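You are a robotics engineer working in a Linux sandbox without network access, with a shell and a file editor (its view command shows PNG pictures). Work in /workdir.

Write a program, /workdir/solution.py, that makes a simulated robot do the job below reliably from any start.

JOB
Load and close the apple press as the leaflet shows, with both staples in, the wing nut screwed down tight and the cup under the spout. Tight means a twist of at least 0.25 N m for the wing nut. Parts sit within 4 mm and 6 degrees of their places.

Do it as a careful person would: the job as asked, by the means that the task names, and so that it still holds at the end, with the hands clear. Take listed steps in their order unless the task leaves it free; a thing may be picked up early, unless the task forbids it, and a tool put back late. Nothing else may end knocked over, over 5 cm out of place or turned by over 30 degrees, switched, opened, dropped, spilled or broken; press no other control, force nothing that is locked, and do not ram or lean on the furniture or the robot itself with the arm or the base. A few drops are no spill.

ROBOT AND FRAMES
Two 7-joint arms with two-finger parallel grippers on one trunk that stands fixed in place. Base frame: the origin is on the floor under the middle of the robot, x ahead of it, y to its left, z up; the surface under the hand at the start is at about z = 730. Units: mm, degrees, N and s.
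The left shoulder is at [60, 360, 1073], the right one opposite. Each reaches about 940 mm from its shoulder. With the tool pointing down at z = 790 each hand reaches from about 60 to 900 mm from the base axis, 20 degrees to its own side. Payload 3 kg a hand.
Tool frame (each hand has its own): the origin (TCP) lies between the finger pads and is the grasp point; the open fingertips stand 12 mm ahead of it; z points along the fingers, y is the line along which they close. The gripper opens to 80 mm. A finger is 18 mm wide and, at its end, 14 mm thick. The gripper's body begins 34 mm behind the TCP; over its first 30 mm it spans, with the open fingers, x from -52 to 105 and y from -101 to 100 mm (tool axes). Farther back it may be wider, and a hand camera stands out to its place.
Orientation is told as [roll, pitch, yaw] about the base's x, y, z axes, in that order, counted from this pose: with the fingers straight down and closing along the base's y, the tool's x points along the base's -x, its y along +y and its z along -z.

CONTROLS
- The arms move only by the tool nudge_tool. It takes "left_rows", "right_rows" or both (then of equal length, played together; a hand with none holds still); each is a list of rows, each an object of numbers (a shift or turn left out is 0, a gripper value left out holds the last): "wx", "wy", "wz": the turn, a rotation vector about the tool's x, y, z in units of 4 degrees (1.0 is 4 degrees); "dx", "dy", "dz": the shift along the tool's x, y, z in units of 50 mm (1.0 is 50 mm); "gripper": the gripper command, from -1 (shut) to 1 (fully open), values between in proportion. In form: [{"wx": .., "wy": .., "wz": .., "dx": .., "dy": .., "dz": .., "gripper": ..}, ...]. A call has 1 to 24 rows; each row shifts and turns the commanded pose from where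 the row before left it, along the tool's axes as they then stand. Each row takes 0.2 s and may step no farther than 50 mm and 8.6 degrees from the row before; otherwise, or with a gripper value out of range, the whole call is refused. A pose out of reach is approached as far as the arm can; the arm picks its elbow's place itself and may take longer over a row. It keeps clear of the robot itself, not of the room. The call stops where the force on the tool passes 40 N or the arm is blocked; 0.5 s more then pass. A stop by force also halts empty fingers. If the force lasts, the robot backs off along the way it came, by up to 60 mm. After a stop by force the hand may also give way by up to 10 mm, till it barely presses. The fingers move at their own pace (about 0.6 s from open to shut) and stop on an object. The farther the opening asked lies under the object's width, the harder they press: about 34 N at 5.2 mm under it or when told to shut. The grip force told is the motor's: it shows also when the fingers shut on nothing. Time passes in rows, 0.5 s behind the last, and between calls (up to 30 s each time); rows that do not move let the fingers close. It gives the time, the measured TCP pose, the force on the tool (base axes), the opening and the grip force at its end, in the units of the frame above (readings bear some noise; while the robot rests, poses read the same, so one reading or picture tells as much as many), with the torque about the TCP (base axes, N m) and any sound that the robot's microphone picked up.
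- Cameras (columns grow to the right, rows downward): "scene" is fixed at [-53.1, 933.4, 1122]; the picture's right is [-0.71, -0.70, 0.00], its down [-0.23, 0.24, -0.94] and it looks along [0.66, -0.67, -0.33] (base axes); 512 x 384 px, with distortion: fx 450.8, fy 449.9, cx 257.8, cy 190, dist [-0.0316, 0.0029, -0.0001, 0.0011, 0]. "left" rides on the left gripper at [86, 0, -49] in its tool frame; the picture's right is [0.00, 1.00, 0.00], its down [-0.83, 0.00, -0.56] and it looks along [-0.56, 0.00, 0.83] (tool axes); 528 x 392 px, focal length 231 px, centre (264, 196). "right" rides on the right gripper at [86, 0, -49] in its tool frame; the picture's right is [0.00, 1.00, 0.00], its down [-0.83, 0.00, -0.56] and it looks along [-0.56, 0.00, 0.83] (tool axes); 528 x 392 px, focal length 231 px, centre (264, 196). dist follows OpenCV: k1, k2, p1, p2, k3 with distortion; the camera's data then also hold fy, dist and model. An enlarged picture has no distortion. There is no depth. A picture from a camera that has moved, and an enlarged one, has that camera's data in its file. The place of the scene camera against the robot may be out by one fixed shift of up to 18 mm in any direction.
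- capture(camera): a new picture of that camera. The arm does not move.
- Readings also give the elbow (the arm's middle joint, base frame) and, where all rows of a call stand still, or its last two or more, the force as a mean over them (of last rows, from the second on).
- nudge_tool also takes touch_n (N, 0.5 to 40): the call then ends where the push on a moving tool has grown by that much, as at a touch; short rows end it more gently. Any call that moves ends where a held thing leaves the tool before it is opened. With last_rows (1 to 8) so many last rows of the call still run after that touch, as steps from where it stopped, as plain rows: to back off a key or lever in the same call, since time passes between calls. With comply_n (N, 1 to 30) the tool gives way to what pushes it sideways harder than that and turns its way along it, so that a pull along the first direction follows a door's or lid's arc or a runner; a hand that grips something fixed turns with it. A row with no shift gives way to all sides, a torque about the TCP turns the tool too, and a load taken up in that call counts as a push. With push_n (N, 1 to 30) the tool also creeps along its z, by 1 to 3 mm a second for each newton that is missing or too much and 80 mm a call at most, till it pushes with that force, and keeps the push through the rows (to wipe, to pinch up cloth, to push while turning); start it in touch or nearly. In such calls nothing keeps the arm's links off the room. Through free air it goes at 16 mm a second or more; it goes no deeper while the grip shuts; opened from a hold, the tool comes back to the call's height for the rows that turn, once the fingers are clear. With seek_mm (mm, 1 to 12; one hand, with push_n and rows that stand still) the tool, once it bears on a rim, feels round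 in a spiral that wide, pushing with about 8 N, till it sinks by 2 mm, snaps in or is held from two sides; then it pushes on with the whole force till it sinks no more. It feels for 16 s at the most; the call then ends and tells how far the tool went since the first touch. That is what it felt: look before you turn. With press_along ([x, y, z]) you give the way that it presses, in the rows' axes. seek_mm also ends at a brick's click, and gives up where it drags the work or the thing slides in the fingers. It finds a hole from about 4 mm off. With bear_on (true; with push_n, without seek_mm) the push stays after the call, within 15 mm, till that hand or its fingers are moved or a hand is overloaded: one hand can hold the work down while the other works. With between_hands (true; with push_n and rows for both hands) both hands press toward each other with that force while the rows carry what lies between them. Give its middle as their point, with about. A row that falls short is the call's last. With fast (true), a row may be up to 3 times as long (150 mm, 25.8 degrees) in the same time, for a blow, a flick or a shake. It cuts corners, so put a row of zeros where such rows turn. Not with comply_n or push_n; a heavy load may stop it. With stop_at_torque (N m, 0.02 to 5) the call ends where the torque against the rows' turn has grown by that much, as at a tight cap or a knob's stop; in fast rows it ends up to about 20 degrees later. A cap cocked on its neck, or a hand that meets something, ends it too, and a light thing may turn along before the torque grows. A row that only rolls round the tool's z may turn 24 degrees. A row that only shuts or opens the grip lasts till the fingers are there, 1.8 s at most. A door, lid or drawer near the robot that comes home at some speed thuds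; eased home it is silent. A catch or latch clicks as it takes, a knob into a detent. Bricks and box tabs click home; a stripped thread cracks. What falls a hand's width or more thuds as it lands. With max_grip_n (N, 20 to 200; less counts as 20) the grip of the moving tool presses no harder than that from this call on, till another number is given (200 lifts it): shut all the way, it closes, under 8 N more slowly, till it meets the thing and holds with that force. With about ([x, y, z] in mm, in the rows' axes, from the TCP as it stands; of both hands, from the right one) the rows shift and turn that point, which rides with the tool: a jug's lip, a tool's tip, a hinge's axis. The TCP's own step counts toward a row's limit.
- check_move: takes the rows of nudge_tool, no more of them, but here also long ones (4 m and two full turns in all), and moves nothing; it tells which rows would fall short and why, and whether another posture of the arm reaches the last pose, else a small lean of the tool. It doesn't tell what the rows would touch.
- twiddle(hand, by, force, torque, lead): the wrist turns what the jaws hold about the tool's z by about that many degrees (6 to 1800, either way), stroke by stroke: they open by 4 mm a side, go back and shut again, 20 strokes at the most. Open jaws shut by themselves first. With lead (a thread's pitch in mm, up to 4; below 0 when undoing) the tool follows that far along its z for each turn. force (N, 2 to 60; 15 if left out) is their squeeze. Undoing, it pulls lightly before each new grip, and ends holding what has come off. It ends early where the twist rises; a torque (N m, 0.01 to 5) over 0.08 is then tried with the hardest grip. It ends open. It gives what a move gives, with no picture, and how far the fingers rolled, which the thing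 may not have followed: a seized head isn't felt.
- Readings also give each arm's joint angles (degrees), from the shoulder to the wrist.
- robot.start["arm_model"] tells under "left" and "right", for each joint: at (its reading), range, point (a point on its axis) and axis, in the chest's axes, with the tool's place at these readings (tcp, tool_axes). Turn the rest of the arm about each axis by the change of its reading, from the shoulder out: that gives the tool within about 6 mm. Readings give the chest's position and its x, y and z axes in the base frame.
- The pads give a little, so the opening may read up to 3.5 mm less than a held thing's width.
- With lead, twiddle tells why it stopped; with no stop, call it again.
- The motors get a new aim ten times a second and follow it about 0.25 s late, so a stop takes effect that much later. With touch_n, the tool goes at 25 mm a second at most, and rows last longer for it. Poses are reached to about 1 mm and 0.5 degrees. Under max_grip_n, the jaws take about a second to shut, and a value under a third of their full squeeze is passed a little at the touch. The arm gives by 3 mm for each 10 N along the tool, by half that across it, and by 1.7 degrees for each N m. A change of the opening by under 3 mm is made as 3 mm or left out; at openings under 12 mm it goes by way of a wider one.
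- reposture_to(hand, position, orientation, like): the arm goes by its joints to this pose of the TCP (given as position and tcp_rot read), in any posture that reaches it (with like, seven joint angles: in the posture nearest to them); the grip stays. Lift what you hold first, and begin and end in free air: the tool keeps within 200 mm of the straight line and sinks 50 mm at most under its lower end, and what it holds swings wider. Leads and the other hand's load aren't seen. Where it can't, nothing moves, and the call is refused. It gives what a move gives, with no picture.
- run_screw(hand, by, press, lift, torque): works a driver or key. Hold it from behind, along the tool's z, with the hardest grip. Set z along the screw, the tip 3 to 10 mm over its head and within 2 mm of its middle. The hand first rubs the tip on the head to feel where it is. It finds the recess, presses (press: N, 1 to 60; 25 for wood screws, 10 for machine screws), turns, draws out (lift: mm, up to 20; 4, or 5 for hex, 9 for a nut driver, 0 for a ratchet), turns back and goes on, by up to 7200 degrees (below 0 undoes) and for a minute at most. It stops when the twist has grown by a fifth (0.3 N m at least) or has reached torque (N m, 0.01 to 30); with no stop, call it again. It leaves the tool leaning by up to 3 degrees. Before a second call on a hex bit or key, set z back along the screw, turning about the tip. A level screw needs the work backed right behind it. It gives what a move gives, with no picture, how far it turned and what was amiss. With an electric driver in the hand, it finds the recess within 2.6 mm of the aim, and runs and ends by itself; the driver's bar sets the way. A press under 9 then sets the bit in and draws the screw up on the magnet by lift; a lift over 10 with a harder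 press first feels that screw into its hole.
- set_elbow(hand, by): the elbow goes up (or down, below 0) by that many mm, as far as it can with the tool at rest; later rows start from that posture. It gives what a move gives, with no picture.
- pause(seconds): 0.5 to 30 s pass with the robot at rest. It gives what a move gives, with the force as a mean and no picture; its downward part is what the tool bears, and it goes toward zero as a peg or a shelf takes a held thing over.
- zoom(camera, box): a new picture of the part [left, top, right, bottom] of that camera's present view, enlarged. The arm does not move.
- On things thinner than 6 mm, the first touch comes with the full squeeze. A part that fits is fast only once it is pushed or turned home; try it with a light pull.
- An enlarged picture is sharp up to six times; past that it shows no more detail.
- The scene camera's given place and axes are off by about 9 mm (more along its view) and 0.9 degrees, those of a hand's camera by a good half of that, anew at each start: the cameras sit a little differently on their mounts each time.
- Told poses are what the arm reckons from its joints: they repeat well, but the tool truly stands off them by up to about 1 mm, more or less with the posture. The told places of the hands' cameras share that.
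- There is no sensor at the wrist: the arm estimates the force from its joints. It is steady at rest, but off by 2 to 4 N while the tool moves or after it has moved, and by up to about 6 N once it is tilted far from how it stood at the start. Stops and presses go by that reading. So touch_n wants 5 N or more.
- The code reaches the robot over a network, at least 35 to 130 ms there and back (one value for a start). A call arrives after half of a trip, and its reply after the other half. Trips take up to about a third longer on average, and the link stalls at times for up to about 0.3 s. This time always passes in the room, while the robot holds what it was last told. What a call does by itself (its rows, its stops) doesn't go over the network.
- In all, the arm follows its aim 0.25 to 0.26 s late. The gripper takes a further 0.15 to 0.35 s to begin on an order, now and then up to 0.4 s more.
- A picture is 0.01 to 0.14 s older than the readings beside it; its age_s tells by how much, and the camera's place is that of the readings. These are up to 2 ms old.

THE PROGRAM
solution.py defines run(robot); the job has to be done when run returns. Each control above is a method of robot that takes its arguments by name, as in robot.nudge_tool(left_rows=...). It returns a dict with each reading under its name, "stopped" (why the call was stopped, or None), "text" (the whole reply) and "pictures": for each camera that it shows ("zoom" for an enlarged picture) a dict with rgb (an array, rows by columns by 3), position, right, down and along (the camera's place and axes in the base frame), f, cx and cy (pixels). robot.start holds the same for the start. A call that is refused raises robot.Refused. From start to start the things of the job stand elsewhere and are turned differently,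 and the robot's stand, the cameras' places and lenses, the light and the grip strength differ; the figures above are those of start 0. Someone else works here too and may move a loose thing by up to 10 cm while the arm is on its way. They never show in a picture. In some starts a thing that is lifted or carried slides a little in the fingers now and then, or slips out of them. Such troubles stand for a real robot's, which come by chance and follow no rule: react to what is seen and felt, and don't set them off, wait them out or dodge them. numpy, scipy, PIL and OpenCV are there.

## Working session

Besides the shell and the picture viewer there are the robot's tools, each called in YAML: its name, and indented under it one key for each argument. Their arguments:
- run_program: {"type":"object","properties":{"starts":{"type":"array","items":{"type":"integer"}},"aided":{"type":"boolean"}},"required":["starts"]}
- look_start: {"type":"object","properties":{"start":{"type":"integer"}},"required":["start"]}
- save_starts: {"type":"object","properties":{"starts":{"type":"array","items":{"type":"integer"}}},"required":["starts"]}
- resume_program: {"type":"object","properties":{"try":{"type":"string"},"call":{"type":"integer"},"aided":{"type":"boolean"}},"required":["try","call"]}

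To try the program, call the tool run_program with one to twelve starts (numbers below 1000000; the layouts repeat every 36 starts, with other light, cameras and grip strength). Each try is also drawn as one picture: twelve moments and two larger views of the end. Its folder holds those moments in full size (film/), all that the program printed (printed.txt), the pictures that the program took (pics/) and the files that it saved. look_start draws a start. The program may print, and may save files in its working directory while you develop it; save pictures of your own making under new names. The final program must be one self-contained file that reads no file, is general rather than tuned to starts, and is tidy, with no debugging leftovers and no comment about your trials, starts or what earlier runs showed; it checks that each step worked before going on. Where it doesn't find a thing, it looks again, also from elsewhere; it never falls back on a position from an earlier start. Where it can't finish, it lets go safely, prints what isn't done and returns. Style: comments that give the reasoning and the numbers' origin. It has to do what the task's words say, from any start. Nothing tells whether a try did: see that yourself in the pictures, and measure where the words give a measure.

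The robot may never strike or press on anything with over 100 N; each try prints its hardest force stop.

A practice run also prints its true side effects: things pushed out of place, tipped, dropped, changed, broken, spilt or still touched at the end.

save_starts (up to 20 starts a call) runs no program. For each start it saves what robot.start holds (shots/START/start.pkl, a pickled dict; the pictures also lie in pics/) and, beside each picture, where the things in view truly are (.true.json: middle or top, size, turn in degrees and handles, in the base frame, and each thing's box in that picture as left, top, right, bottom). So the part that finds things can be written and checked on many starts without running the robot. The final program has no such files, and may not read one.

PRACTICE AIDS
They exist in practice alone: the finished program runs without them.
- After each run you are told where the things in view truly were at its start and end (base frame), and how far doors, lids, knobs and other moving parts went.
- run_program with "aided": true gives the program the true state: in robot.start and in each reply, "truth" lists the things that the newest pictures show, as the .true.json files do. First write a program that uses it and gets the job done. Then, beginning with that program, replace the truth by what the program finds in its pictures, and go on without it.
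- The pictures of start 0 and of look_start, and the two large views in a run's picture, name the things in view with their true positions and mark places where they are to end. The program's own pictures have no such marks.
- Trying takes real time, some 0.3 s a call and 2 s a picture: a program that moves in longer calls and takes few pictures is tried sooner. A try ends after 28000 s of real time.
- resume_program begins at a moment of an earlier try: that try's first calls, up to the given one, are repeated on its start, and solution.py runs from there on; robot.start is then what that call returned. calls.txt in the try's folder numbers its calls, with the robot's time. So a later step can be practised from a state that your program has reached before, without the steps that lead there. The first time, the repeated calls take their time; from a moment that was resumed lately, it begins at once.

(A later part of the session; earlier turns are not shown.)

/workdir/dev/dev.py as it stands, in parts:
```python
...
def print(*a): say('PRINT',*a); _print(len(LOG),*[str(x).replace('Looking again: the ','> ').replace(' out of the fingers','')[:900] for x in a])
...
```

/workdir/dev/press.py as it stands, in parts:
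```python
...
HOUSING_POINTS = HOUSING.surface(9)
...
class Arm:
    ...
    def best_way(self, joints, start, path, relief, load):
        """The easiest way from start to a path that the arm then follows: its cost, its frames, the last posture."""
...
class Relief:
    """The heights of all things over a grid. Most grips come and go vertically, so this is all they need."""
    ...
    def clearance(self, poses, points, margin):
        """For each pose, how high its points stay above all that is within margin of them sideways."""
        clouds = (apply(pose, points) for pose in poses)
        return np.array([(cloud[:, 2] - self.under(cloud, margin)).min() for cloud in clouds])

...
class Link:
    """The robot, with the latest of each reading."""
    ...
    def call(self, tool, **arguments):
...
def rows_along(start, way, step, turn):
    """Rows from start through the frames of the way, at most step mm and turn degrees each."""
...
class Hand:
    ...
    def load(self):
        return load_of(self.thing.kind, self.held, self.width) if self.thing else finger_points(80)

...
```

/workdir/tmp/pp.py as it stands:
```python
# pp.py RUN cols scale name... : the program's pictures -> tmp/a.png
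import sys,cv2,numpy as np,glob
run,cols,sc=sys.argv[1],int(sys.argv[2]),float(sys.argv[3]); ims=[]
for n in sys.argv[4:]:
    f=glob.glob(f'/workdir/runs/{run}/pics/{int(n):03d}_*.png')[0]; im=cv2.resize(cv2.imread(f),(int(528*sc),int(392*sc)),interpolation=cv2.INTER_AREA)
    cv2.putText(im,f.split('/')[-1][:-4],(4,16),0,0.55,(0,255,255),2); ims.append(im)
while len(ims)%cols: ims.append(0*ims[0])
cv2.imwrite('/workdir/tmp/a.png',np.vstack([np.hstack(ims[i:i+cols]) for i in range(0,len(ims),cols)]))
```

```bash
cd /workdir && cat dev/src/60_job.py | sed -n 420,760p
```

```text
            return level_pose @ at_tip @ frame((0, -side * HOLE_Y, 0))

        # Tilted by 15 degrees, the other prong, 24 mm away, is 6 mm higher: still clear when this one is 4 mm in.
        hand.move(hand.tool_for(staple(lead, 6, 15)), step=10.0, turn=4.0)
        hand.settle(hand.tool_for(staple(lead, 3, 15)))
        drawn = other + 2 * HOLE_Y * line
        for pose in (staple(lead, -4, 15), staple(drawn, -4, 15), staple(drawn, -5, 0), staple(drawn, -16, 0)):
            if hand.feel(hand.tool_for(pose), step=1.0):
                return False
        # With both prongs in, the staple takes the halves along to the middle.
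        hand.feel(hand.tool_for(goal.at(z=PRONG - 18)), step=1.0)
        return hand.lower(hand.pose @ hand.held @ frame((0, 0, 18 - PRONG)))

    def release(self, hand, pose, ease=0.0):
        """Lets go of the part, which then stands at about this pose, and gives two views of it."""
        thing = hand.thing
        if ease:
            hand.move(shifted(hand.pose, z=ease))
        hand.let_go(RELEASE + 2)
        thing.pose = pose
        hand.move(shifted(hand.pose, *HOVER / 2 * hand.grip.way_out(pose)), step=10.0)
        views = [hand.look()]
        hand.move(shifted(hand.pose, z=HOVER / 2))
        return views + [hand.look()]

    def free_spot(self, hand):
        """A goal on the table for the held part. One that was aimed at before has not worked, so it counts as taken."""
        relief = Relief(besides(self.things, hand.thing) + hand.aims)
        goal = self.planner.free_spot(hand.name, hand.grip, hand.thing, relief, self.table)
        hand.aims.append(Thing(hand.thing.kind, goal.at()))
        return goal

    def transfer(self, plan):
        hand, thing, goal = self.call_up(plan.hand), plan.thing, plan.goal
        self.reach_for(hand, plan)
        if isinstance(goal, (Drag, Flip)):
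            if isinstance(goal, Drag):
                hand.draw(goal.at() @ plan.grip.tool)
            else:
                hand.turn_over(goal)
            thing.pose, thing.detours = goal.at(), thing.detours + 1
            raise Lost(thing, "has been moved to where a grip fits")
        self.take(hand, thing, plan.grip)
        if isinstance(goal, Meeting):
            hand = self.hand_over(hand, goal)
            goal = goal.onward or self.free_spot(hand)
        self.give(hand, goal)
        if thing.kind is NUT and goal.place:
            foot = hand.pose[:3, 3] - [0, 0, hand.grip.tool[2, 3]]
            thing.pose = upright(*foot, yaw_of(hand.pose @ hand.held))
            hand.thing = None
            return self.screw_down(hand, thing, goal.place)
        # The finger inside a basket half rests on the bag and would drag it along as it opens.
        views = self.release(hand, goal.at(), 2.0 * (thing.kind is BASKET and bool(goal.place)))
        if goal.place:
            self.measure_press(views)
        if self.support_of(views, thing) < GONE:
            raise Unseen(thing)
        self.adopt()
        thing.detours += not thing.place
        if goal.place and not thing.place:
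            raise Trouble(f"the {thing.kind.name} seems to be off its place", thing)
        for part in self.strays(views, SUSPECT) if goal.place else ():
            raise Trouble(f"a {part.kind.name} seems to have been pushed out of its place", part)

    # ------------------------------------------------------------ the wing nut

    def screw_down(self, hand, nut, place):
        """Turns the nut, which is on the screw and in the jaws, down in half turns till it is tight."""
        for _ in range(20):  # 12 mm at a pitch of 2 mm are 12 half turns
            before = hand.pose
            tight = self.stroke(hand)
            sunk = before[2, 3] - hand.pose[2, 3]
            nut.pose = upright(*nut.pose[:3, 3] - [0, 0, sunk], yaw_of(nut.pose) + yaw_of(hand.pose @ inv(before)))
            hand.jaws(NUT_OPENING)
            hand.move(shifted(hand.pose, z=OVER_WINGS))
            if tight and nut.pose[2, 3] - (self.stand.pose @ place.pose)[2, 3] > 5:
                raise Trouble("the wing nut jams above the plate", nut)
            if tight:
                nut.place = place
                return
            hand.roll(-180, 22.5)
            self.grip_nut(hand, nut)
        raise Trouble("the wing nut does not get tight", nut)

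    def grip_nut(self, hand, nut):
        """The pads may slip on the hub, so the wings are looked at anew.

        The fingers come down 35 degrees ahead, close behind the wings, which they push once it gets hard.
        """
        foot = nut.pose[:3, 3]
        locate([hand.look()], [nut], self.things, [level(1, 3), level(1, 20)])
        nut.pose = upright(*foot, yaw_of(nut.pose))
        heading = yaw_of(hand.pose @ frame(axes=DOWN))
        tool = frame(foot + [0, 0, 21], tool_axes(heading + wrap(yaw_of(nut.pose) - 35 - heading, 180), 0))
        hand.move(shifted(tool, z=30))
        if hand.feel(tool):
            raise Trouble("the fingers touched the wing nut on their way down", nut)
        hand.settle(tool)
        hand.jaws(0)

    def stroke(self, hand):
        """Turns as far as the wrist goes, pushing lightly; tells whether the nut got tight."""
        for _ in range(8):
            room = hand.arm.roll_room(hand.joints)
            if room > 8 and hand.roll(min(room, 240), 10, push_n=5, stop_at_torque=0.5):
                # The torque reads true only at rest, so the last of the way goes in small steps.
                for _ in range(4):
                    hand.roll(4, 2)
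                    if hand.reading("wrist_torque")[2] > TIGHT:
                        hand.roll(-2, 2)
                        return True
        return False

    def resume_nut(self, nut, place):
        """Goes back to a nut that is on the screw already."""
        choices = [choice for choice in NUT.upright.choices if choice[1].exact]
        (takes,) = self.planner.takes([nut.pose], choices, Relief(self.things))
        if not takes:
            raise Trouble("no hand gets at the wing nut", nut)
        name, grip = min(takes, key=lambda choice: takes[choice][1])
        hand = self.call_up(name)
        hand.jaws(NUT_OPENING)
        self.travel(hand, [shifted(nut.pose @ grip.tool, z=OVER_WINGS)])
        self.grip_nut(hand, nut)
        self.screw_down(hand, nut, place)

    # ------------------------------------------------------------ all steps

    def advance(self, places):
        """One transfer towards filling one of the places."""
        for part in self.loose():
            part.keep_above_table()
        parts = self.loose(places[0].kind)
        if parts[0].kind is NUT and self.off_screw(parts[0]) < 4:
            return self.resume_nut(parts[0], places[0])
        # Parts on the tray (103 mm in radius) but not in their places are in the way. The top one comes off first.
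        astray = [part for part in self.loose() if self.off_screw(part) < 115 and part.middle()[2] > TABLE + TRAY_FLOOR]
        if astray[1:] or besides(astray, *parts):
            parts = [max(astray, key=lambda part: part.middle()[2])]
            plans = self.planner.aside(self.things, parts[0], self.table)
        else:
            parts = astray or parts
            goals = [Goal(pose, place, self.stand) for place in places for pose in place.poses()]
            plans = self.planner.choose(self.things, parts, goals, self.table)
        if not plans:
            raise Trouble(f"no grip brings the {parts[0].kind.name} to where it has to go", parts[0])
        plan = min(plans, key=lambda plan: plan.cost + self.setbacks[plan.hand, plan.grip])
        try:
            self.transfer(plan)
        except Trouble:
            self.setbacks[plan.hand, plan.grip] += 1
            raise

    def set_down(self, hand):
        """Puts down, by feel, what the hand still holds after a trouble."""
        thing = hand.thing
        for pose in self.way_up(hand):
            hand.feel(pose, step=10.0, touch=15.0)
        goal = self.free_spot(self.call_up(hand.name))
        self.travel(hand, [hand.tool_for(goal.at(z=2 * LIFT)), hand.tool_for(goal.at())])
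        hand.lower(goal.at(), ASKEW_FALL)
        self.release(hand, goal.at())
        return Trouble(f"the {thing.kind.name} was put down", thing)

    def clear_hands(self):
        """Opens the hands a little and takes them up."""
        for hand in self.hands.values():
            if hand.pose[2, 3] < TABLE + SCREW_TOP + 80:
                hand.let_go(RELEASE)
                hand.feel(shifted(hand.pose, *HOVER * hand.way_out), step=10.0, touch=15.0)
                hand.way_out = np.array(UP)
                self.rise(hand)

    def recover(self, troubles):
        """Frees the hands and looks at what the troubles were about."""
        troubles += [self.set_down(hand) for hand in self.hands.values() if hand.thing]
        self.clear_hands()
        while troubles:
            trouble = troubles.pop()
            if trouble.thing in self.things:
                self.look_around(trouble)
        if self.missing():
            self.survey()

    def work(self):
        """Goes through the steps. After each trouble it recovers, and plans anew from what it then sees."""
        for hand in self.hands.values():
            hand.move(at_height(hand.pose, TABLE + 370))
        self.survey()
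        troubles, attempts = [], Counter()
        while self.undone():
            places = self.undone()[0]
            kind = places[0].kind
            attempts[tuple(places)] += 1
            if attempts[tuple(places)] > MOST_ATTEMPTS:
                raise Trouble(f"the {kind.name} does not get into its place")
            if not troubles and not (self.all_of(STAND) and self.loose(kind)):
                raise Trouble(f"the {(kind if self.all_of(STAND) else STAND).name} is not to be seen")
            try:
                if troubles:
                    self.recover(troubles)
                else:
                    self.advance(places)
            except Trouble as trouble:
                print(f"Looking again: {trouble}.")
                troubles.append(trouble)

    def leave(self):
        """Lets go safely of what is still held, and takes the hands clear of the table."""
        for hand in self.hands.values():
            with suppress(Trouble):
                if hand.thing:
                    self.set_down(hand)
            if hand.thing:  # there is no way to a free spot, so it goes onto whatever is below
                hand.feel(at_height(hand.pose, TABLE))
                hand.let_go(RELEASE)
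        self.clear_hands()
        for hand in self.hands.values():
            self.park(hand)


def run(robot):
    job = Job(Link(robot))
    for action in (job.work, job.leave):
        try:
            action()
        except Exception as error:  # whatever it is, the hands still have to let go
            print(f"Giving up: {error}.")
    undone = ", ".join(place.kind.name for places in job.undone() for place in places)
    print(f"Not done, since these are not in place: {undone}." if undone else
          "The press is loaded and closed, the wing nut is tight and the cup is under the spout.")
```

```bash
cd /workdir && cat dev/src/40_hands.py
```

```text
# ---------------------------------------------------------------- moving the hands

class Link:
    """The robot, with the latest of each reading."""

    def __init__(self, robot):
        self.robot, self.readings = robot, dict(robot.start)

    def call(self, tool, **arguments):
        try:
            reply = getattr(self.robot, tool)(**arguments)
        except self.robot.Refused as refusal:
            raise Refusal(f"{tool} was refused: {refusal}") from None
        self.readings.update(reply)
        return reply


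def rows_along(start, way, step, turn):
    """Rows from start through the frames of the way, at most step mm and turn degrees each."""
    rows = []
    for goal in way:
        distance, angle = apart(start, goal)
        count = int(np.ceil(max(distance / step, angle / turn, 1e-6)))
        poses = [between(start, goal, k / count) for k in range(count + 1)]
        for before, after in zip(poses, poses[1:]):
            change = inv(before) @ after
            values = map(float, [*change[:3, 3] / 50, *rotvec(change[:3, :3]) / 4])
            rows.append(dict(zip(("dx", "dy", "dz", "wx", "wy", "wz"), values)))
        start = goal
    return rows


class Hand:
    TOUCH = 7.0  # clear of the 2 to 4 N by which the force of a moving arm is off

    def __init__(self, link, name):
        self.link, self.name = link, name
        self.arm, self.camera = Arm(link.readings, name), Camera()
        self.thing, self.grip, self.held = None, None, None  # what it holds, how, and that thing's frame in the tool's
        self.aims = []  # that thing at each free spot that the hand has made for with it
        self.way_out = np.array(UP)  # for the empty fingers, from where they stand

    def reading(self, key):
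        return np.array(self.link.readings[f"{self.name}_{key}"], float)

    @property
    def pose(self):
        axes = Rotation.from_euler("xyz", self.reading("tcp_rot"), degrees=True).as_matrix() @ DOWN
        return frame(self.reading("position"), axes)

    @property
    def joints(self):
        return self.reading("joint angles")

    @property
    def width(self):
        return float(self.reading("grip_width"))

    def load(self):
        return load_of(self.thing.kind, self.held, self.width) if self.thing else finger_points(80)

    def tool_for(self, pose):
        """The tool's frame that puts the held thing at this pose."""
        return pose @ inv(self.held)

    def look(self):
        picture = self.link.call("capture", camera=self.name)["pictures"][self.name]
        self.check_hold()
        return View(picture, self.camera, self.pose, self.width)

    def play(self, rows, **options):
        """Plays any number of rows and tells why they stopped, if they did."""
        for first in range(0, len(rows), 24):
            reply = self.link.call("nudge_tool", **{f"{self.name}_rows": rows[first:first + 24]}, **options)
            stopped = reply["stopped"]
            self.check_hold("left the tool" in (stopped or ""))
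            if stopped:
                return stopped
        return None

    def check_hold(self, slipped=False):
        if self.thing:
            self.thing.pose = self.pose @ self.held
            if slipped or self.width < 2:  # the thinnest thing that is held, a staple's tab, is 4 mm
                thing, self.thing = self.thing, None
                raise Lost(thing, "slipped out of the fingers")

    def move(self, *way, step=40.0, turn=8.0, **options):
        """Moves through the frames of the way, in rows within the task's 50 mm and 8.6 degrees."""
        stopped = self.play(rows_along(self.pose, way, step, turn), **options)
        distance, angle = apart(self.pose, way[-1])
        if stopped or distance > 8 or angle > 3:
            raise Trouble(f"the {self.name} hand ended {distance:.0f} mm short ({stopped or 'out of reach'})")

    def feel(self, goal, step=5.0, touch=TOUCH):
        """Moves gently towards the goal and tells whether something was touched on the way."""
        return bool(self.play(rows_along(self.pose, [goal], step, 2.0), touch_n=touch))

    def settle(self, goal):
        """The joints stick by up to 1 mm; a few more steps take that out."""
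        for _ in range(3):
            distance, angle = apart(self.pose, goal)
            if distance < 0.45 and angle < 0.35:
                return
            self.move(goal, step=10.0, turn=3.0)

    def reaches(self, way):
        reply = self.link.call("check_move", **{f"{self.name}_rows": rows_along(self.pose, way, 1000.0, 90.0)})
        return "every row is in reach" in reply["text"]

    def reposture(self, goal, joints):
        angles = Rotation.from_matrix(goal[:3, :3] @ DOWN).as_euler("xyz", degrees=True)
        self.link.call("reposture_to", hand=self.name, position=goal[:3, 3].tolist(),
                       orientation=angles.tolist(), like=joints.tolist())
        self.check_hold()

    def raise_elbow(self):
        self.link.call("set_elbow", hand=self.name, by=150)
        self.check_hold()

    def jaws(self, opening):
        self.play([{"gripper": float(np.clip(opening / 40 - 1, -1, 1))}])

    def roll(self, angle, step, **options):
        count = int(np.ceil(abs(angle) / step))
        return self.play([{"wz": float(angle / count / 4)}] * count, **options)

    def come_to(self, thing, grip):
        """Feels the last of the way to a grip. Beside a flat part the fingertips may just touch the table."""
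        tool = thing.pose @ grip.tool
        if not self.feel(tool):
            self.settle(tool)
        elif apart(self.pose, tool)[0] > 2.5:
            raise Trouble(f"the {self.name} hand touched something on its way to the {thing.kind.name}", thing)

    def grasp(self, thing, grip):
        self.jaws(0)
        slack = 4 if grip.exact else 9  # the pads give by up to 3.5 mm; a skewed part may also turn
        if not grip.width - slack < self.width < grip.span + slack:
            raise Trouble(f"the jaws shut to {self.width:.0f} mm on the {thing.kind.name}, not {grip.width:.0f}", thing)
        self.thing, self.grip, self.held, self.aims = thing, grip, inv(self.pose) @ thing.pose, []
        self.way_out = np.array(UP)

    def draw(self, goal):
        """Slides what lies under the fingers along; the pads have more friction than the table."""
        rows = [{}] * 5 + rows_along(self.pose, [at_height(goal, self.pose[2, 3])], 5.0, 2.0)
        self.play(rows, push_n=8, press_along=(-self.pose[2, :3]).tolist())
        # The push leaves the commanded pose some millimetres lower than the tool, so the lift may end that short.
        self.play(rows_along(self.pose, [shifted(self.pose, z=HOVER)], 15.0, 8.0))

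    def turn_over(self, flip):
        """Scoops up the plate's rim as the jaws shut, rolls it over and lets it down on its other face."""
        # The lower the finger goes, the deeper it gets under the rim; so it feels for the table and backs off it.
        self.feel(shifted(self.pose, z=-4), step=1.2)
        start = shifted(self.pose, z=1.7)
        under, *over, down = flip.way(start)
        self.move(start, under, step=2.0)
        self.jaws(0)
        if self.width > 3:  # the disc is 6 mm thick
            self.move(*over, step=6.0, turn=4.0)
            self.feel(shifted(down, z=-10), step=2.0)
        for opening in (20, 50, 80):  # the rim comes down with the lower finger
            self.jaws(opening)
        self.move(shifted(self.pose, z=HOVER), step=15.0)

    def lower(self, pose, fall=0.0):
        """Lowers the held part by feel to about this pose and tells whether it got down there.

        The last 6 mm go slowly, since a stop takes effect 0.25 s late. Heights are known to about
        2 mm, and a part that rests on an edge or a rim stays higher than that.
        """
        tool = self.tool_for(pose)
        if not (self.pose[2, 3] > tool[2, 3] + fall + 7 and self.feel(shifted(tool, z=fall + 6), step=4.0)):
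            self.feel(shifted(tool, z=-10), step=1.2)
        return self.pose[2, 3] - tool[2, 3] < fall + 2.8

    def let_go(self, by):
        self.thing = None
        self.jaws(self.width + by)
```

```bash
cd /workdir && grep -n "^class \|^def \|    def " dev/src/30_planning.py && sed -n '/^class Arm/,/^class [B-Z]/p' dev/src/30_planning.py | head -220
```

```text
11:class Arm:
14:    def __init__(self, start, hand):
30:    def forward(self, joints):
45:    def clear(self, tools):
51:    def approach(self, joints, goals, rounds, relax=0.0):
75:    def strain(self, joints, miss, relief):
87:    def solve(self, goals, relief):
99:    def follow(self, joints, paths, relief):
107:    def best_way(self, joints, start, path, relief, load):
117:    def roll_room(self, joints):
122:    def gate(self, pose):
128:    def ahead(self, pose):
134:class Relief:
141:    def __init__(self, things):
149:    def add(self, solid, pose):
160:    def distance(self, points):
164:    def under(self, points, margin):
172:    def clearance(self, poses, points, margin):
177:    def crowding(self, tool, opening):
210:class Goal:
213:    def __init__(self, pose, place=None, stand=None):
217:    def at(self, x=0.0, y=0.0, z=0.0):
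220:    def above(self):
223:    def outside(self):
226:    def crowding(self, grip, relief):
235:    def paths(self, start, grip, load, relief):
241:class Drag(Goal):
244:    def paths(self, start, grip, load, relief):
250:class Flip(Goal):
253:    def way(self, start):
266:    def paths(self, start, grip, load, relief):
270:class Meeting(Goal):
273:    def __init__(self, pose, giving, hand, grip, onward):
278:    def above(self):
281:    def outside(self):
286:class Plan:
300:def ways_over(relief, start, end, load):
323:def load_of(kind, held, width):
328:def backed(tool, distance):
332:def hands_clash(first, first_width, second, second_width, margin):
345:def go_together(giving, taking):
349:class Planner:
352:    def __init__(self, arms):
355:    def choose(self, things, parts, goals, table):
373:    def strains(self, choices, tools, relief):
383:    def takes(self, poses, choices, relief):
398:    def takes_of(self, part, choices, things):
404:    def fitting(self, kind, rest, choices):
411:    def opening(pose, grip, relief):
421:    def gives(self, goals, choices, relief):
438:    def pair(thing, takes, gives):
442:    def route(self, plans, relief, tries=20):
460:    def via_table(self, thing, takes, gives, relief, table):
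474:    def aside(self, things, thing, table):
483:    def flips(thing, takes, relief, table):
497:    def retakes(self, thing, poses, relief, table):
505:    def drags(self, thing, things, relief, table):
538:    def free_spot(self, hand, grip, thing, relief, table):
548:    def meetings(self, part, direct, relief):
585:    def viewpoints(self, point, relief, count=4):
604:def meeting_poses(left, right):
613:def depth_in(outline, point):
618:def best_choices(costs, count=6):
624:def table_goals(kind, rest, relief, table, count=20):
class Arm:
    """The arm's kinematics from robot.start["arm_model"], for many postures at a time."""

    def __init__(self, start, hand):
        model = start["arm_model"][hand]
        chest = frame(start["chest position"], np.array(start["chest axes"]).T)
        self.at = np.array(model["at"], float)
        self.low, self.high = np.array(model["range"], float).T
        self.low[3] = 36  # the elbow's bend at which the arm is fully stretched
        self.points = apply(chest, model["point"])
        self.axes = np.array(model["axis"]) @ chest[:3, :3].T
        self.axes /= norm(self.axes, axis=1)[:, None]
        self.tool = chest @ frame(model["tcp"], Rotation.from_matrix(np.array(model["tool_axes"]).T).as_matrix())
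        self.shoulder = self.points[0]
        mirror = np.sign(self.axes[4] @ (self.points[5] - self.points[3]))  # the two arms are mirror images
        self.balls = mirror * BALLS * [-1, 1]
        self.columns = np.array([apply(chest, start["arm_model"][side]["point"][0])[:2] for side in HANDS])
        self.easy = np.array([0, 10, 0, 110, 0, 70, (self.low[6] + self.high[6]) / 2])  # elbow up, tool down

    def forward(self, joints):
        """The tool's frame, and a point and the direction of each joint's axis."""
        turn, shift = np.tile(np.eye(3), (len(joints), 1, 1)), np.zeros((len(joints), 3))
        points, axes = [], []
        for point, axis, angle in zip(self.points, self.axes, np.radians(joints - self.at).T):
            points.append(turn @ point + shift)
            axes.append(turn @ axis)
            cross = np.cross(np.eye(3), axis)
            turn = turn @ (np.eye(3) + np.sin(angle)[:, None, None] * cross
                           + (1 - np.cos(angle))[:, None, None] * (cross @ cross))
            shift = points[-1] - turn @ point
        tool = np.tile(np.eye(4), (len(joints), 1, 1))
        tool[:, :3, :3], tool[:, :3, 3] = turn @ self.tool[:3, :3], turn @ self.tool[:3, 3] + shift
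        return tool, np.stack(points, 1), np.stack(axes, 1)

    def clear(self, tools):
        """Whether hand and wrist keep off the columns, 180 mm thick, that the two arms stand on."""
        probes = np.array([[0, 100, -70], [0, -100, -70], [110, 0, -50], [0, 0, -WRIST], [0, 0, -WRIST - 70]])
        points = np.einsum("nij,kj->nki", tools[:, :2, :3], probes) + tools[:, None, :2, 3]
        return (norm(points[:, :, None] - self.columns, axis=3).min(2) > [135, 135, 135, 195, 185]).all(1)

    def approach(self, joints, goals, rounds, relax=0.0):
        """Damped least squares towards the goals; relax eases the posture meanwhile.

        Gives the joints and what is left of the way in mm (a degree counts as 5 mm).
        """
        for left in range(rounds, -1, -1):
            tool, points, axes = self.forward(joints)
            turn = Rotation.from_matrix(goals[:, :3, :3] @ tool[:, :3, :3].transpose(0, 2, 1)).as_rotvec()
            error = np.hstack([(goals[:, :3, 3] - tool[:, :3, 3]) / 300, turn])
            if left == 0:
                return joints, np.where(self.clear(goals), 300 * norm(error, axis=1), np.inf)
            jacobian = np.concatenate([np.cross(axes, tool[:, None, :3, 3] - points) / 300, axes], 2)
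            stuck = np.minimum(joints - self.low, self.high - joints) < 0.5
            pull = np.zeros_like(joints)
            if left > 3:  # the last rounds are left to the goal alone
                near = np.clip(25 - (joints - self.low), 0, 25) - np.clip(25 - (self.high - joints), 0, 25)
                pull = relax * np.radians((self.easy - joints) * [0.1, 0.3, 1, 0, 0.15, 0.1, 0] + near)
            weighted = jacobian * np.where(stuck, 0.1, 1)[..., None]
            wanted = error - np.einsum("nji,nj->ni", jacobian, pull)
            gram = jacobian.transpose(0, 2, 1) @ weighted + 3e-4 * np.eye(6)
            step = np.degrees(pull + (weighted @ np.linalg.solve(gram, wanted[..., None]))[..., 0])
            step *= np.minimum(1, 20 / (np.abs(step).max(1, keepdims=True) + 1e-9))
            joints = np.clip(joints + step, self.low, self.high)

    def strain(self, joints, miss, relief):
        """0 for an easy posture, more near the joints' ends or with the forearm near a thing, else infinite."""
        # The robot's control picks the elbow's place itself, so a joint is wanted some 25 degrees from its ends.
        room = np.minimum(joints - self.low, self.high - joints)
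        tight = (np.clip(1 - room / [25, 25, 25, 22, 25, 25, 25], 0, 1) ** 2).max(1)
        elbow_out = np.abs(np.sin(np.radians(joints[:, 1])) * np.sin(np.radians(joints[:, 2])))
        _, points, axes = self.forward(joints)
        gap = relief.distance(points[:, 5, None] + self.balls @ axes[:, 4:6]).min(1) - BULK
        near = 3 * np.clip(1 - gap / 45, 0, 1) ** 2 + np.clip(10 - gap, 0, 14)
        cost = 3 * tight + 1.5 * elbow_out + (joints[:, 4] / 120) ** 2 + near
        return np.where((miss < 1.5) & (room.min(1) > 1.5) & (gap > -4), cost, np.inf)

    def solve(self, goals, relief):
        """An elbow-up posture for each goal, and its strain."""
        goals = np.asarray(goals)
        wrist = goals[:, :3, 3] - WRIST * goals[:, :3, 2] - self.shoulder
        bearing = np.degrees(np.arctan2(wrist[:, 1], wrist[:, 0]))
        heading = np.degrees(np.arctan2(-goals[:, 0, 1], goals[:, 1, 1]))
        seed = np.tile(self.easy, (len(goals), 1))
        seed[:, 0] = bearing * np.sign(self.axes[0, 2])
        seed[:, 6] += wrap((heading - bearing) * np.sign(self.axes[6, 2]) - self.easy[6])
        joints, miss = self.approach(np.clip(seed, self.low + 5, self.high - 5), goals, 30, relax=0.3)
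        return joints, self.strain(joints, miss, relief)

    def follow(self, joints, paths, relief):
        """The last postures and all strains along paths of frames, moving as little as the robot's control does."""
        joints, strains = np.broadcast_to(joints, (len(paths), 7)), []
        for goals in np.asarray(paths).transpose(1, 0, 2, 3):
            joints, miss = self.approach(joints, goals, 3)
            strains.append(self.strain(joints, miss, relief))
        return joints, np.stack(strains, 1)

    def best_way(self, joints, start, path, relief, load):
        """The easiest way from start to a path that the arm then follows: its cost, its frames, the last posture."""
        ways, costs = zip(*ways_over(relief, start, path[0], load))
        postures, strains = self.follow(joints, [way + path for way in ways], relief)
        beyond = np.isinf(strains)
        strains[beyond] = 0
        costs = costs + IMPOSSIBLE * beyond.sum(1) + strains[:, -len(path):].max(1) + 0.3 * strains.max(1)
        best = costs.argmin()
        return costs[best], ways[best], postures[best]

    def roll_room(self, joints):
        """How far the tool can still roll forwards about its z, till the last joint is 30 degrees from its end."""
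        forwards = self.axes[6] @ self.tool[:3, 2] > 0
        return (self.high[6] - joints[6] if forwards else joints[6] - self.low[6]) - 30

    def gate(self, pose):
        """A frame turned like this one, within easy reach and 110 mm above the screw."""
        wrist = (pose[:3, 3] - WRIST * pose[:3, 2] - self.shoulder)[:2]
        pull = wrist * (np.clip(norm(wrist), 330, 520) / norm(wrist) - 1)  # the elbow is half bent there
        return shifted(at_height(pose, TABLE + SCREW_TOP + 110), *pull)

    def ahead(self, pose):
        """The frame swung about the shoulder till the wrist is straight ahead of it, well away from the trunk."""
        x, y, _ = pose[:3, 3] - WRIST * pose[:3, 2] - self.shoulder
        return upright(*self.shoulder, -np.degrees(np.arctan2(y, x))) @ frame(-self.shoulder) @ pose


class Relief:
```

```bash
cd /workdir && sed -n '/^def ways_over/,/^def load_of/p' dev/src/30_planning.py && sed -n '/    def meetings/,/^def depth_in/p' dev/src/30_planning.py && cat dev/build.sh && cat dev/x6.py && head -c 1500 dev/src/30_planning.py
```

```text
def ways_over(relief, start, end, load):
    """Ways up, across and down again, with their costs.

    They turn either way round and keep the hand and the points of its load 16 mm clear of all things.
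    """
    points = np.vstack([HOUSING_POINTS, load])
    short = yaw_of(frame(axes=end[:3, :3] @ start[:3, :3].T))
    for turn in [short] + [short - np.sign(short) * 360] * int(abs(short) > 25):
        rest = frame(end[:3, 3], rot([0, 0, -turn]) @ end[:3, :3])
        line = [between(start, rest, share) for share in np.linspace(0, 1, 49)]
        line = [frame(pose[:3, 3], rot([0, 0, k / 48 * turn]) @ pose[:3, :3]) for k, pose in enumerate(line)]
        gaps = relief.clearance(line, points, 16)
        lowest = np.array([(points @ pose[2, :3]).min() + pose[2, 3] for pose in line])
        for floor, cost in FLOORS:
            heights = np.array(line)[:, 2, 3] + np.maximum(16 - np.minimum(gaps, lowest - floor), 0)
            # Every fourth frame is kept, as high as its neighbours need; the way does not dip in between.
            knots = np.maximum(np.array(line)[::4, 2, 3],
                               maximum_filter1d(np.where(heights > np.array(line)[:, 2, 3], heights, 0), 9)[::4])
            hump = np.minimum(np.maximum.accumulate(knots), np.maximum.accumulate(knots[::-1])[::-1])
            way = [at_height(pose, z) for pose, z in zip(line[::4], hump)]
            yield [between(start, way[0], 0.5), *way, between(way[-1], end, 0.5), end], cost + abs(turn) / 360


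def load_of(kind, held, width):
    def meetings(self, part, direct, relief):
        """Like gives, for a part that has tipped over.

        One hand cannot right it so near the table. So it hands the part over in the air, and
        the other takes it with a grip for the upright part: at best one that reaches a goal directly.
        """
        alone = Thing(part.kind, upright(0, 0, TABLE + 200, 0))
        onward, own = {}, Relief([alone])
        for hand, grip in part.kind.upright.choices:
            leads_on = (hand, grip) in direct or part.kind is not STAPLE  # a staple does not stand on the table
            if grip.exact and leads_on and self.opening(alone.pose, grip, own):
                goal, cost = min(direct.get((hand, grip), [(None, DETOUR + 3)]), key=lambda option: option[1])
                onward[hand, grip] = goal, grip.cost + cost
        ranked, options = sorted(onward, key=lambda choice: onward[choice][1]), []
        for hand, grip in (choice for choice in part.rest.choices if choice[1].exact):
            takers = (other for other in ranked if other[0] != hand and go_together(grip, other[1]))
            for taker in itertools.islice(takers, 3):
                goal, cost = onward[taker]
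                options += [((hand, grip), Meeting(pose, grip, *taker, goal), cost + (pose[2, 3] - TABLE) / 250)
                            for pose in meeting_poses(**{hand: grip.tool, taker[0]: taker[1].tool})]
        costs = np.array([cost for _, _, cost in options])
        for choices in ([choice for choice, _, _ in options],
                        [(meeting.hand, meeting.grip) for _, meeting, _ in options]):
            tools = [meeting.at() @ grip.tool for (_, meeting, _), (_, grip) in zip(options, choices)]
            costs += self.strains(choices, [[tool, backed(tool, WAIT)] for tool in tools], relief)
        found = {}
        for index in np.argsort(costs)[:np.isfinite(costs).sum()]:
            choice, meeting, _ = options[index]
            # The wrist may not get from the grip to a meeting, so those that are kept are turned well apart.
            kept = found.get(choice, [])
            if len(kept) < 4 and all(apart(meeting.at(), other.at())[1] > 40 for other, _ in kept):
                tools = (backed(meeting.at() @ grip.tool, back)
                         for grip in (choice[1], meeting.grip) for back in (0, WAIT / 2))
                if relief.clearance(tools, HOUSING_POINTS, 16).min() > 25:
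                    found[choice] = kept + [(meeting, costs[index])]
        return found

    def viewpoints(self, point, relief, count=4):
        """A hand, and frames from which its camera sees the point from sides that differ."""
        tools = [frame(point, tool_axes(heading, lean)) @ frame(-CAMERA[:3, 3] - distance * SIGHT)
                 for heading, lean, distance in itertools.product(range(-180, 180, 30), (0, -18, 25), (250, 340))]
        tools = np.array(tools)[relief.clearance(tools, np.vstack([HOUSING_POINTS, finger_points(80)]), 16) > 40]
        sights, tours = tools[:, :3, :3] @ SIGHT, []
        for hand, arm in self.arms.items():
            costs = arm.solve(tools, relief)[1] + norm(tools[:, :3, 3] - point, axis=1) / 100
            chosen, total = [], 0.0
            while len(chosen) < count and np.isfinite(costs).any():
                chosen.append(costs.argmin())
                total += costs.min()
                # A view from within some 25 degrees of a chosen one adds little.
                costs = costs + 8 * np.exp(-(norm(sights - sights[chosen[-1]], axis=1) / 0.45) ** 2)
            tours.append((total if chosen else np.inf, hand, sorted(set(chosen))))
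        _, hand, chosen = min(tours)
        return hand, tools[chosen]


def meeting_poses(left, right):
    """Poses for a part at which two hands, given in its frame, come from their own sides."""
    across = Rotation.align_vectors([[0, 1, 0]], [right[:3, 2] - left[:3, 2]])[0].as_matrix()
    for spin, point in itertools.product(range(0, 360, 30), MEETING_POINTS):
        axes = rot([0, spin, 0]) @ across
        if axes[2] @ left[:3, 2] < 0.1:
            yield frame(point, axes) @ frame(-(left[:3, 3] + right[:3, 3]) / 2)


def depth_in(outline, point):
#!/bin/bash
cd /workdir; cat dev/src/*.py > dev/press.py; cat dev/press.py "$@" > solution.py; python3 -m py_compile solution.py

# go on from a clean try: survey anew, then work till the bags are in
def run(robot):
    L,N,model,M=pickle.load(open('/workdir/runs/061_start357/log.pkl','rb')); rd={}
    for _,_,d in L[:5]: rd.update(d)
    rd.update(robot.start); rd['arm_model']=model; link=LogLink(robot); link.readings=rd; JOB[0]=job=DevJob(link)
    try:
        for hand in job.hands.values(): hand.move(at_height(hand.pose, TABLE + 370))
        job.survey(); job.adopt(); troubles=[]
        for _ in range(16):
            places=job.undone()[0]
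            if places[0].kind is not BAG: break
            try: job.recover(troubles) if troubles else job.advance(places)
            except Trouble as t: print(t); troubles.append(t)
        job.leave()
    except Exception: print(traceback.format_exc()[-900:])
    open('dev.txt','w').write('\n'.join(LINES)+'\n'); pickle.dump((LOG,NOTES,model,MARKS),open('log.pkl','wb'))

# ---------------------------------------------------------------- reach and room

WRIST = 207.0  # behind the TCP, from the arm's model
# Balls of 62 mm radius cover wrist and forearm with some 10 mm to spare:
# so far towards the elbow, and so far to the side of its shell.
BULK, BALLS = 62.0, np.array([(0, 0), (0, 70), (75, 70), (150, 40), (220, 0), (300, 0)])
IMPOSSIBLE = 50.0  # the cost of a frame that the arm cannot reach


class Arm:
    """The arm's kinematics from robot.start["arm_model"], for many postures at a time."""

    def __init__(self, start, hand):
        model = start["arm_model"][hand]
        chest = frame(start["chest position"], np.array(start["chest axes"]).T)
        self.at = np.array(model["at"], float)
        self.low, self.high = np.array(model["range"], float).T
        self.low[3] = 36  # the elbow's bend at which the arm is fully stretched
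        self.points = apply(chest, model["point"])
        self.axes = np.array(model["axis"]) @ chest[:3, :3].T
        self.axes /= norm(self.axes, axis=1)[:, None]
        self.tool = chest @ frame(model["tcp"], Rotation.from_matrix(np.array(model["tool_axes"]).T).as_matrix())
        self.shoulder = self.points[0]
        mirror = np.sign(self.axes[4] @ (self.points[5] - self.points[3]))  # the two arms are mirror images
        self.balls = mirror * BALLS * [-1, 1]
        self.columns = np.array([apply(chest, start["arm_model"][side]["point"][0])[:2] for side in HANDS])
        self.easy = np.array(
```

```bash
cd /workdir && grep -l "40 N" runs/0[3-6]*/printed.txt | head -20; grep -h "ended .* short\|touched something" runs/0[3-6]*/printed.txt | sed 's/[0-9]\+ mm/N mm/; s/row [0-9]*/row N/' | sort | uniq -c | sort -rn | head -20; python tmp/pp.py 063_start369 4 0.6 176 183 195 198 201 207 213 219
```

```text
runs/058_start300/printed.txt
runs/063_start369/printed.txt
      2 <run_path>.Trouble: the right hand ended N mm short (stopped in row N (right hand): the held thing left the tool; the commanded pose is now the measured one)
      2    the right hand ended N mm short (stopped in row N (right hand): the held thing left the tool; the commanded pose is now the measured one)
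      2     raise Trouble(f"the {self.name} hand ended {distance:.0f} mm short ({stopped or 'out of reach'})")
      1 Looking again: the right hand touched something on its way to the wing nut.
      1 Looking again: the left hand touched something on its way to the board.
      1 Looking again: the left hand touched something on its way to the basket half.
      1 Looking again: the left hand ended N mm short (stopped in row N (left hand): the force on the tool passed its limit at 40 N (the readings are from after the stop); the commanded pose is now the measured one).
      1 Looking again: the left hand ended N mm short (stopped in row N (left hand): the force on the tool changed by as much as was asked; the commanded pose now lies on the row's line, as far along as the tool got).
      1 817 > right hand ended N mm short (out of reach).
      1 8 the right hand ended N mm short (out of reach) [296.0, 186.0, 744.0]
      1 786 > left hand ended N mm short (stopped in row N (left hand): the force on the tool changed by as much as was asked; the commanded pose now lies on the row's line, as far along as the tool got).
      1 767 > left hand touched something on its way to the block.
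      1 743 > left hand touched something on its way to the block.
      1 69 the left hand touched something on its way to the basket half
      1 619 > left hand ended N mm short (stopped in row N (left hand): the force on the tool changed by as much as was asked; the commanded pose now lies on the row's line, as far along as the tool got).
      1 598 > left hand ended N mm short (stopped in row N (left hand): the force on the tool changed by as much as was asked; the commanded pose now lies on the row's line, as far along as the tool got).
      1 58 the left hand ended N mm short (out of reach)
      1 527 > left hand touched something on its way to the basket half.
      1 386 > left hand touched something on its way to the basket half.
      1 340 > left hand touched something on its way to the basket half.
```

View /workdir/tmp/a.png

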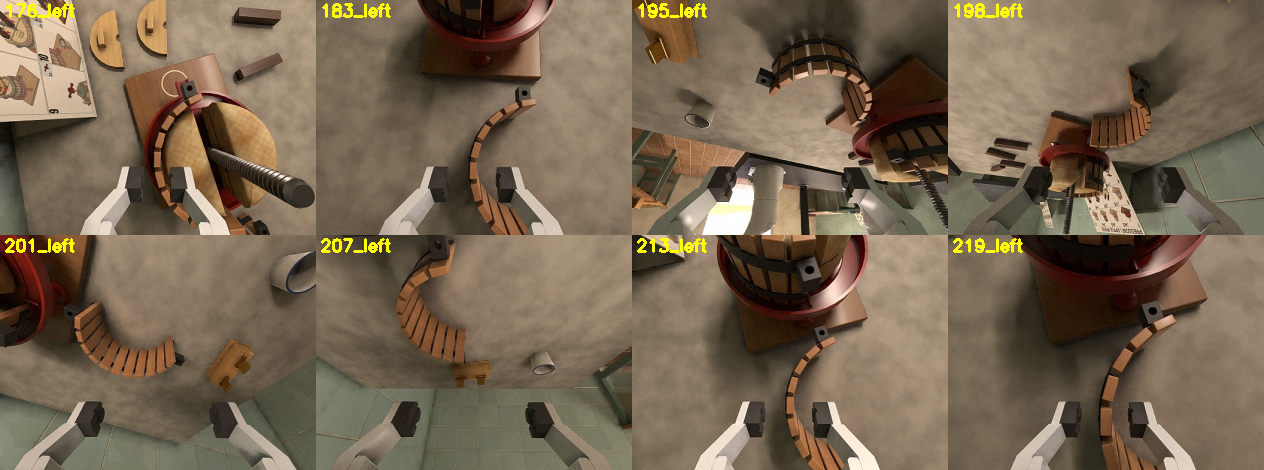

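```bash
cd /workdir && cat > dev/x7.py <<'EOF'

def run(robot):
    print(robot.start["text"])
    print([k for k in robot.start])
    for cam in ("scene", "left", "right"):
        robot.capture(camera=cam)
    print(robot.pause(seconds=1)["text"])
EOF
./dev/build.sh dev/x7.py
```

```text
(no output)
```

resume_program:
  try: "063_start369"
  call: 735

```text
start 369: the program ran to its end; ended at 1206 s after 4 calls; force stops 1, the hardest at 40 N; side effects: ap nut is still touched; picture: runs/064_start369/film.png
truly, at the start (base frame, mm): press stand middle [624.0, 239.0, 854.0], turned -88.0 degrees; basket half middle [387.0, 500.0, 774.0], turned -114.0 degrees; pomace bag middle [833.0, 381.0, 767.0], turned 90.0 degrees; press board middle [644.0, -21.0, 744.0], turned -103.0 degrees; basket staple middle [624.0, 743.0, 764.0], turned -79.0 degrees; press block middle [427.0, 142.0, 741.0], turned -81.0 degrees; press block middle [436.0, -87.0, 741.0], turned -89.0 degrees; basket half middle [582.0, 537.0, 774.0], turned -85.0 degrees; pomace bag middle [774.0, 606.0, 767.0], turned 76.0 degrees; press board middle [763.0, -14.0, 744.0], turned -94.0 degrees; basket staple middle [563.0, 730.0, 764.0], turned -79.0 degrees; press block middle [392.0, 21.0, 741.0], turned 70.0 degrees; press block middle [373.0, -178.0, 741.0], turned -27.0 degrees; thrust plate middle [615.0, -262.0, 740.0], turned -94.0 degrees; juice cup middle [401.0, 679.0, 752.0], turned -59.0 degrees; wing nut middle [758.0, -300.0, 745.0], turned -57.0 degrees
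truly, at the end (base frame, mm): press stand middle [624.0, 239.0, 854.0], turned -88.0 degrees; basket half middle [666.0, 280.0, 850.0], turned -88.0 degrees; press board middle [660.0, 280.0, 898.0], turned -88.0 degrees; basket staple middle [620.0, 374.0, 880.0], turned -87.0 degrees; press block middle [624.0, 238.0, 907.0], turned -88.0 degrees; press block middle [622.0, 319.0, 907.0], turned -88.0 degrees; basket half middle [580.0, 277.0, 850.0], turned 92.0 degrees; pomace bag middle [581.0, 277.0, 847.0], turned 91.0 degrees; press board middle [585.0, 277.0, 898.0], turned 93.0 degrees; basket staple middle [627.0, 183.0, 880.0], turned -88.0 degrees; press block middle [654.0, 279.0, 929.0], turned 2.0 degrees; press block middle [593.0, 278.0, 929.0], turned 2.0 degrees; thrust plate middle [623.0, 279.0, 950.0], turned -95.0 degrees; juice cup middle [401.0, 679.0, 752.0], turned -59.0 degrees; wing nut middle [505.0, -244.0, 1064.0], turned 166.0 degrees
time_s: 1204.0
left_position: [270.6, 620.0, 1159.8]
left_tcp_rot: [-0.1, 0.3, -29.9]
left_wrist_force: [0.0, 1.2, -0.5]
left_wrist_torque: [-0.17, 0.01, 0.27]
left_grip_width: 80.1
left_grip_force: 0.0
left_joint angles: [-51.4, -41.1, 0.4, 143.0, 0.0, 78.2, -81.0]
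left_elbow: [-30.0, 245.8, 1364.9]
right_position: [531.2, -252.8, 1086.0]
right_tcp_rot: [73.5, -36.9, 26.9]
right_wrist_force: [-4.1, -3.7, -7.2]
right_wrist_torque: [0.37, -0.26, -0.78]
right_grip_width: 11.5
right_grip_force: 29.8
right_joint angles: [13.3, 8.9, -25.3, 121.0, 63.9, 104.7, -85.0]
right_elbow: [188.0, -365.8, 1374.1]
right joints allow a turn about the tool's z of: [200.0, -120.0]
chest position: [-0.0, 0.0, 1073.0]
chest axes: [[1.0, 0.0, 0.0], [0.0, 1.0, 0.0], [0.0, 0.0, 1.0]]
stops so far: 1, the hardest at 40 N
['stopped', 'text', 'time_s', 'left_position', 'left_tcp_rot', 'left_wrist_force', 'left_wrist_torque', 'left_grip_width', 'left_grip_force', 'left_joint angles', 'left_elbow', 'right_position', 'right_tcp_rot', 'right_wrist_force', 'right_wrist_torque', 'right_grip_width', 'right_grip_force', 'right_joint angles', 'right_elbow', "right joints allow a turn about the tool's z of", 'chest position', 'chest axes', 'stops so far', 'pictures', 'arm_model']
time_s: 1205.7
left_position: [270.7, 620.0, 1159.8]
left_tcp_rot: [-0.1, 0.3, -29.9]
left_wrist_force: [0.1, 1.1, -0.6]
left_mean force: [0.06, 1.22, -0.56]
left_wrist_torque: [-0.17, 0.03, 0.28]
left_grip_width: 80.1
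left_grip_force: 0.0
left_joint angles: [-51.4, -41.1, 0.4, 143.0, 0.0, 78.2, -81.0]
left_elbow: [-30.0, 245.8, 1364.9]
right_position: [531.3, -252.8, 1085.7]
right_tcp_rot: [73.5, -36.9, 26.9]
right_wrist_force: [-4.4, -3.7, -7.6]
right_mean force: [-4.32, -3.66, -7.61]
right_wrist_torque: [0.42, -0.26, -0.77]
right_grip_width: 11.5
right_grip_force: 30.2
right_joint angles: [13.3, 9.0, -25.3, 121.0, 63.9, 104.7, -85.0]
right_elbow: [187.9, -366.0, 1373.1]
chest position: [-0.0, 0.0, 1073.0]
chest axes: [[1.0, 0.0, 0.0], [0.0, 1.0, 0.0], [0.0, 0.0, 1.0]]
stops so far: 1, the hardest at 40 N
```

```bash
cd /workdir && ./dev/build.sh && ls runs/064_start369 runs/064_start369/pics | tail -22; python - <<'EOF'
import cv2,glob,numpy as np
fs=sorted(glob.glob('/workdir/runs/064_start369/pics/*.png'),key=lambda f:int(f.split('/')[-1].split('_')[0]))[-3:]
print(fs)
ims=[cv2.resize(cv2.imread(f),(640,480)) for f in fs]
ims.append(cv2.resize(cv2.imread('/workdir/runs/063_start369/pics/731_right.png'),(640,480)))
cv2.imwrite('/workdir/tmp/a.png',np.vstack([np.hstack(ims[:2]),np.hstack(ims[2:])]))
EOF
cat runs/063_start369/pics/000_scene.json
```

```text
runs/064_start369:
calls.txt
film
film.png
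pics
printed.txt
solution.py

runs/064_start369/pics:
790_scene.json
790_scene.png
791_left.json
791_left.png
792_right.json
792_right.png
['/workdir/runs/064_start369/pics/790_scene.png', '/workdir/runs/064_start369/pics/791_left.png', '/workdir/runs/064_start369/pics/792_right.png']
{"position": [-270.1, 1259.9, 2196.8], "right": [-0.816, -0.578, 0.0], "down": [-0.4247, 0.5995, -0.6784], "along": [0.3921, -0.5536, -0.7347], "f": 499.4, "cx": 257.8, "cy": 190.0, "fy": 498.4, "dist": [-0.0316, 0.0029, -0.0001, 0.0011, 0], "model": "radial", "age_s": 0.072}
```

View /workdir/tmp/a.png

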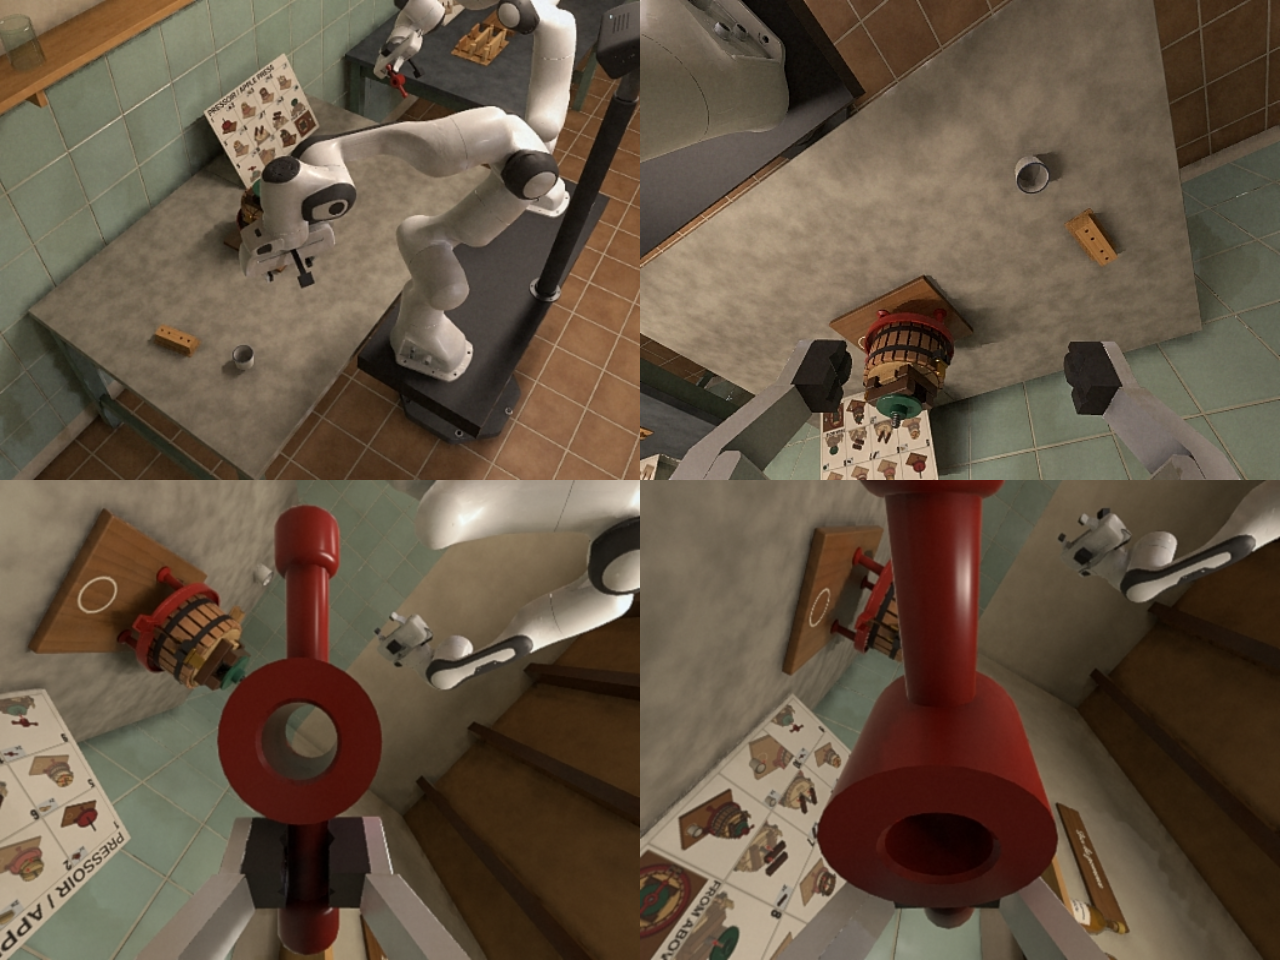

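```bash
cd /workdir && grep -n "FLOORS =" -B3 dev/press.py && cat > dev/x7.py <<'EOF'

def run(robot):
    print(robot.start["text"])
    link = Link(robot); hand = Hand(link, "left"); relief = Relief([])
    gate = hand.arm.gate(hand.pose)
    cost, way, _ = hand.arm.best_way(hand.joints, hand.pose, [gate], relief, hand.load())
    print(cost, np.round([w[:3, 3] for w in way]).tolist())
    rows = rows_along(hand.pose, way, 40.0, 8.0)
    print(len(rows), [{k: round(v, 3) for k, v in r.items()} for r in rows[:5]])
    for k in range(0, 6):
        r = link.call("nudge_tool", left_rows=rows[k:k + 1])
        print(k, r["stopped"], r["time_s"], r["left_position"], r["left_wrist_force"], r["left_joint angles"], r["left_elbow"])
EOF
./dev/build.sh dev/x7.py; python - <<'EOF'
import sys; sys.path.insert(0,'/workdir/dev')
from press import *
print(Relief([]).clearance([np.eye(4)],HOUSING_POINTS,16))
EOF
```

```text
844-WAIT = 220.0  # the hands wait this far back from where they meet
845-# A way at best stays above the tallest loose part wherever that may stand. For more cost it
846-# goes as high as the screw, for the forearm's sake, or hugs the table, for the reach's.
847:FLOORS = ((TABLE + BASKET_HEIGHT, 0.0), (TABLE + SCREW_TOP, 0.3), (TABLE, 0.8))
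[-990.]
```

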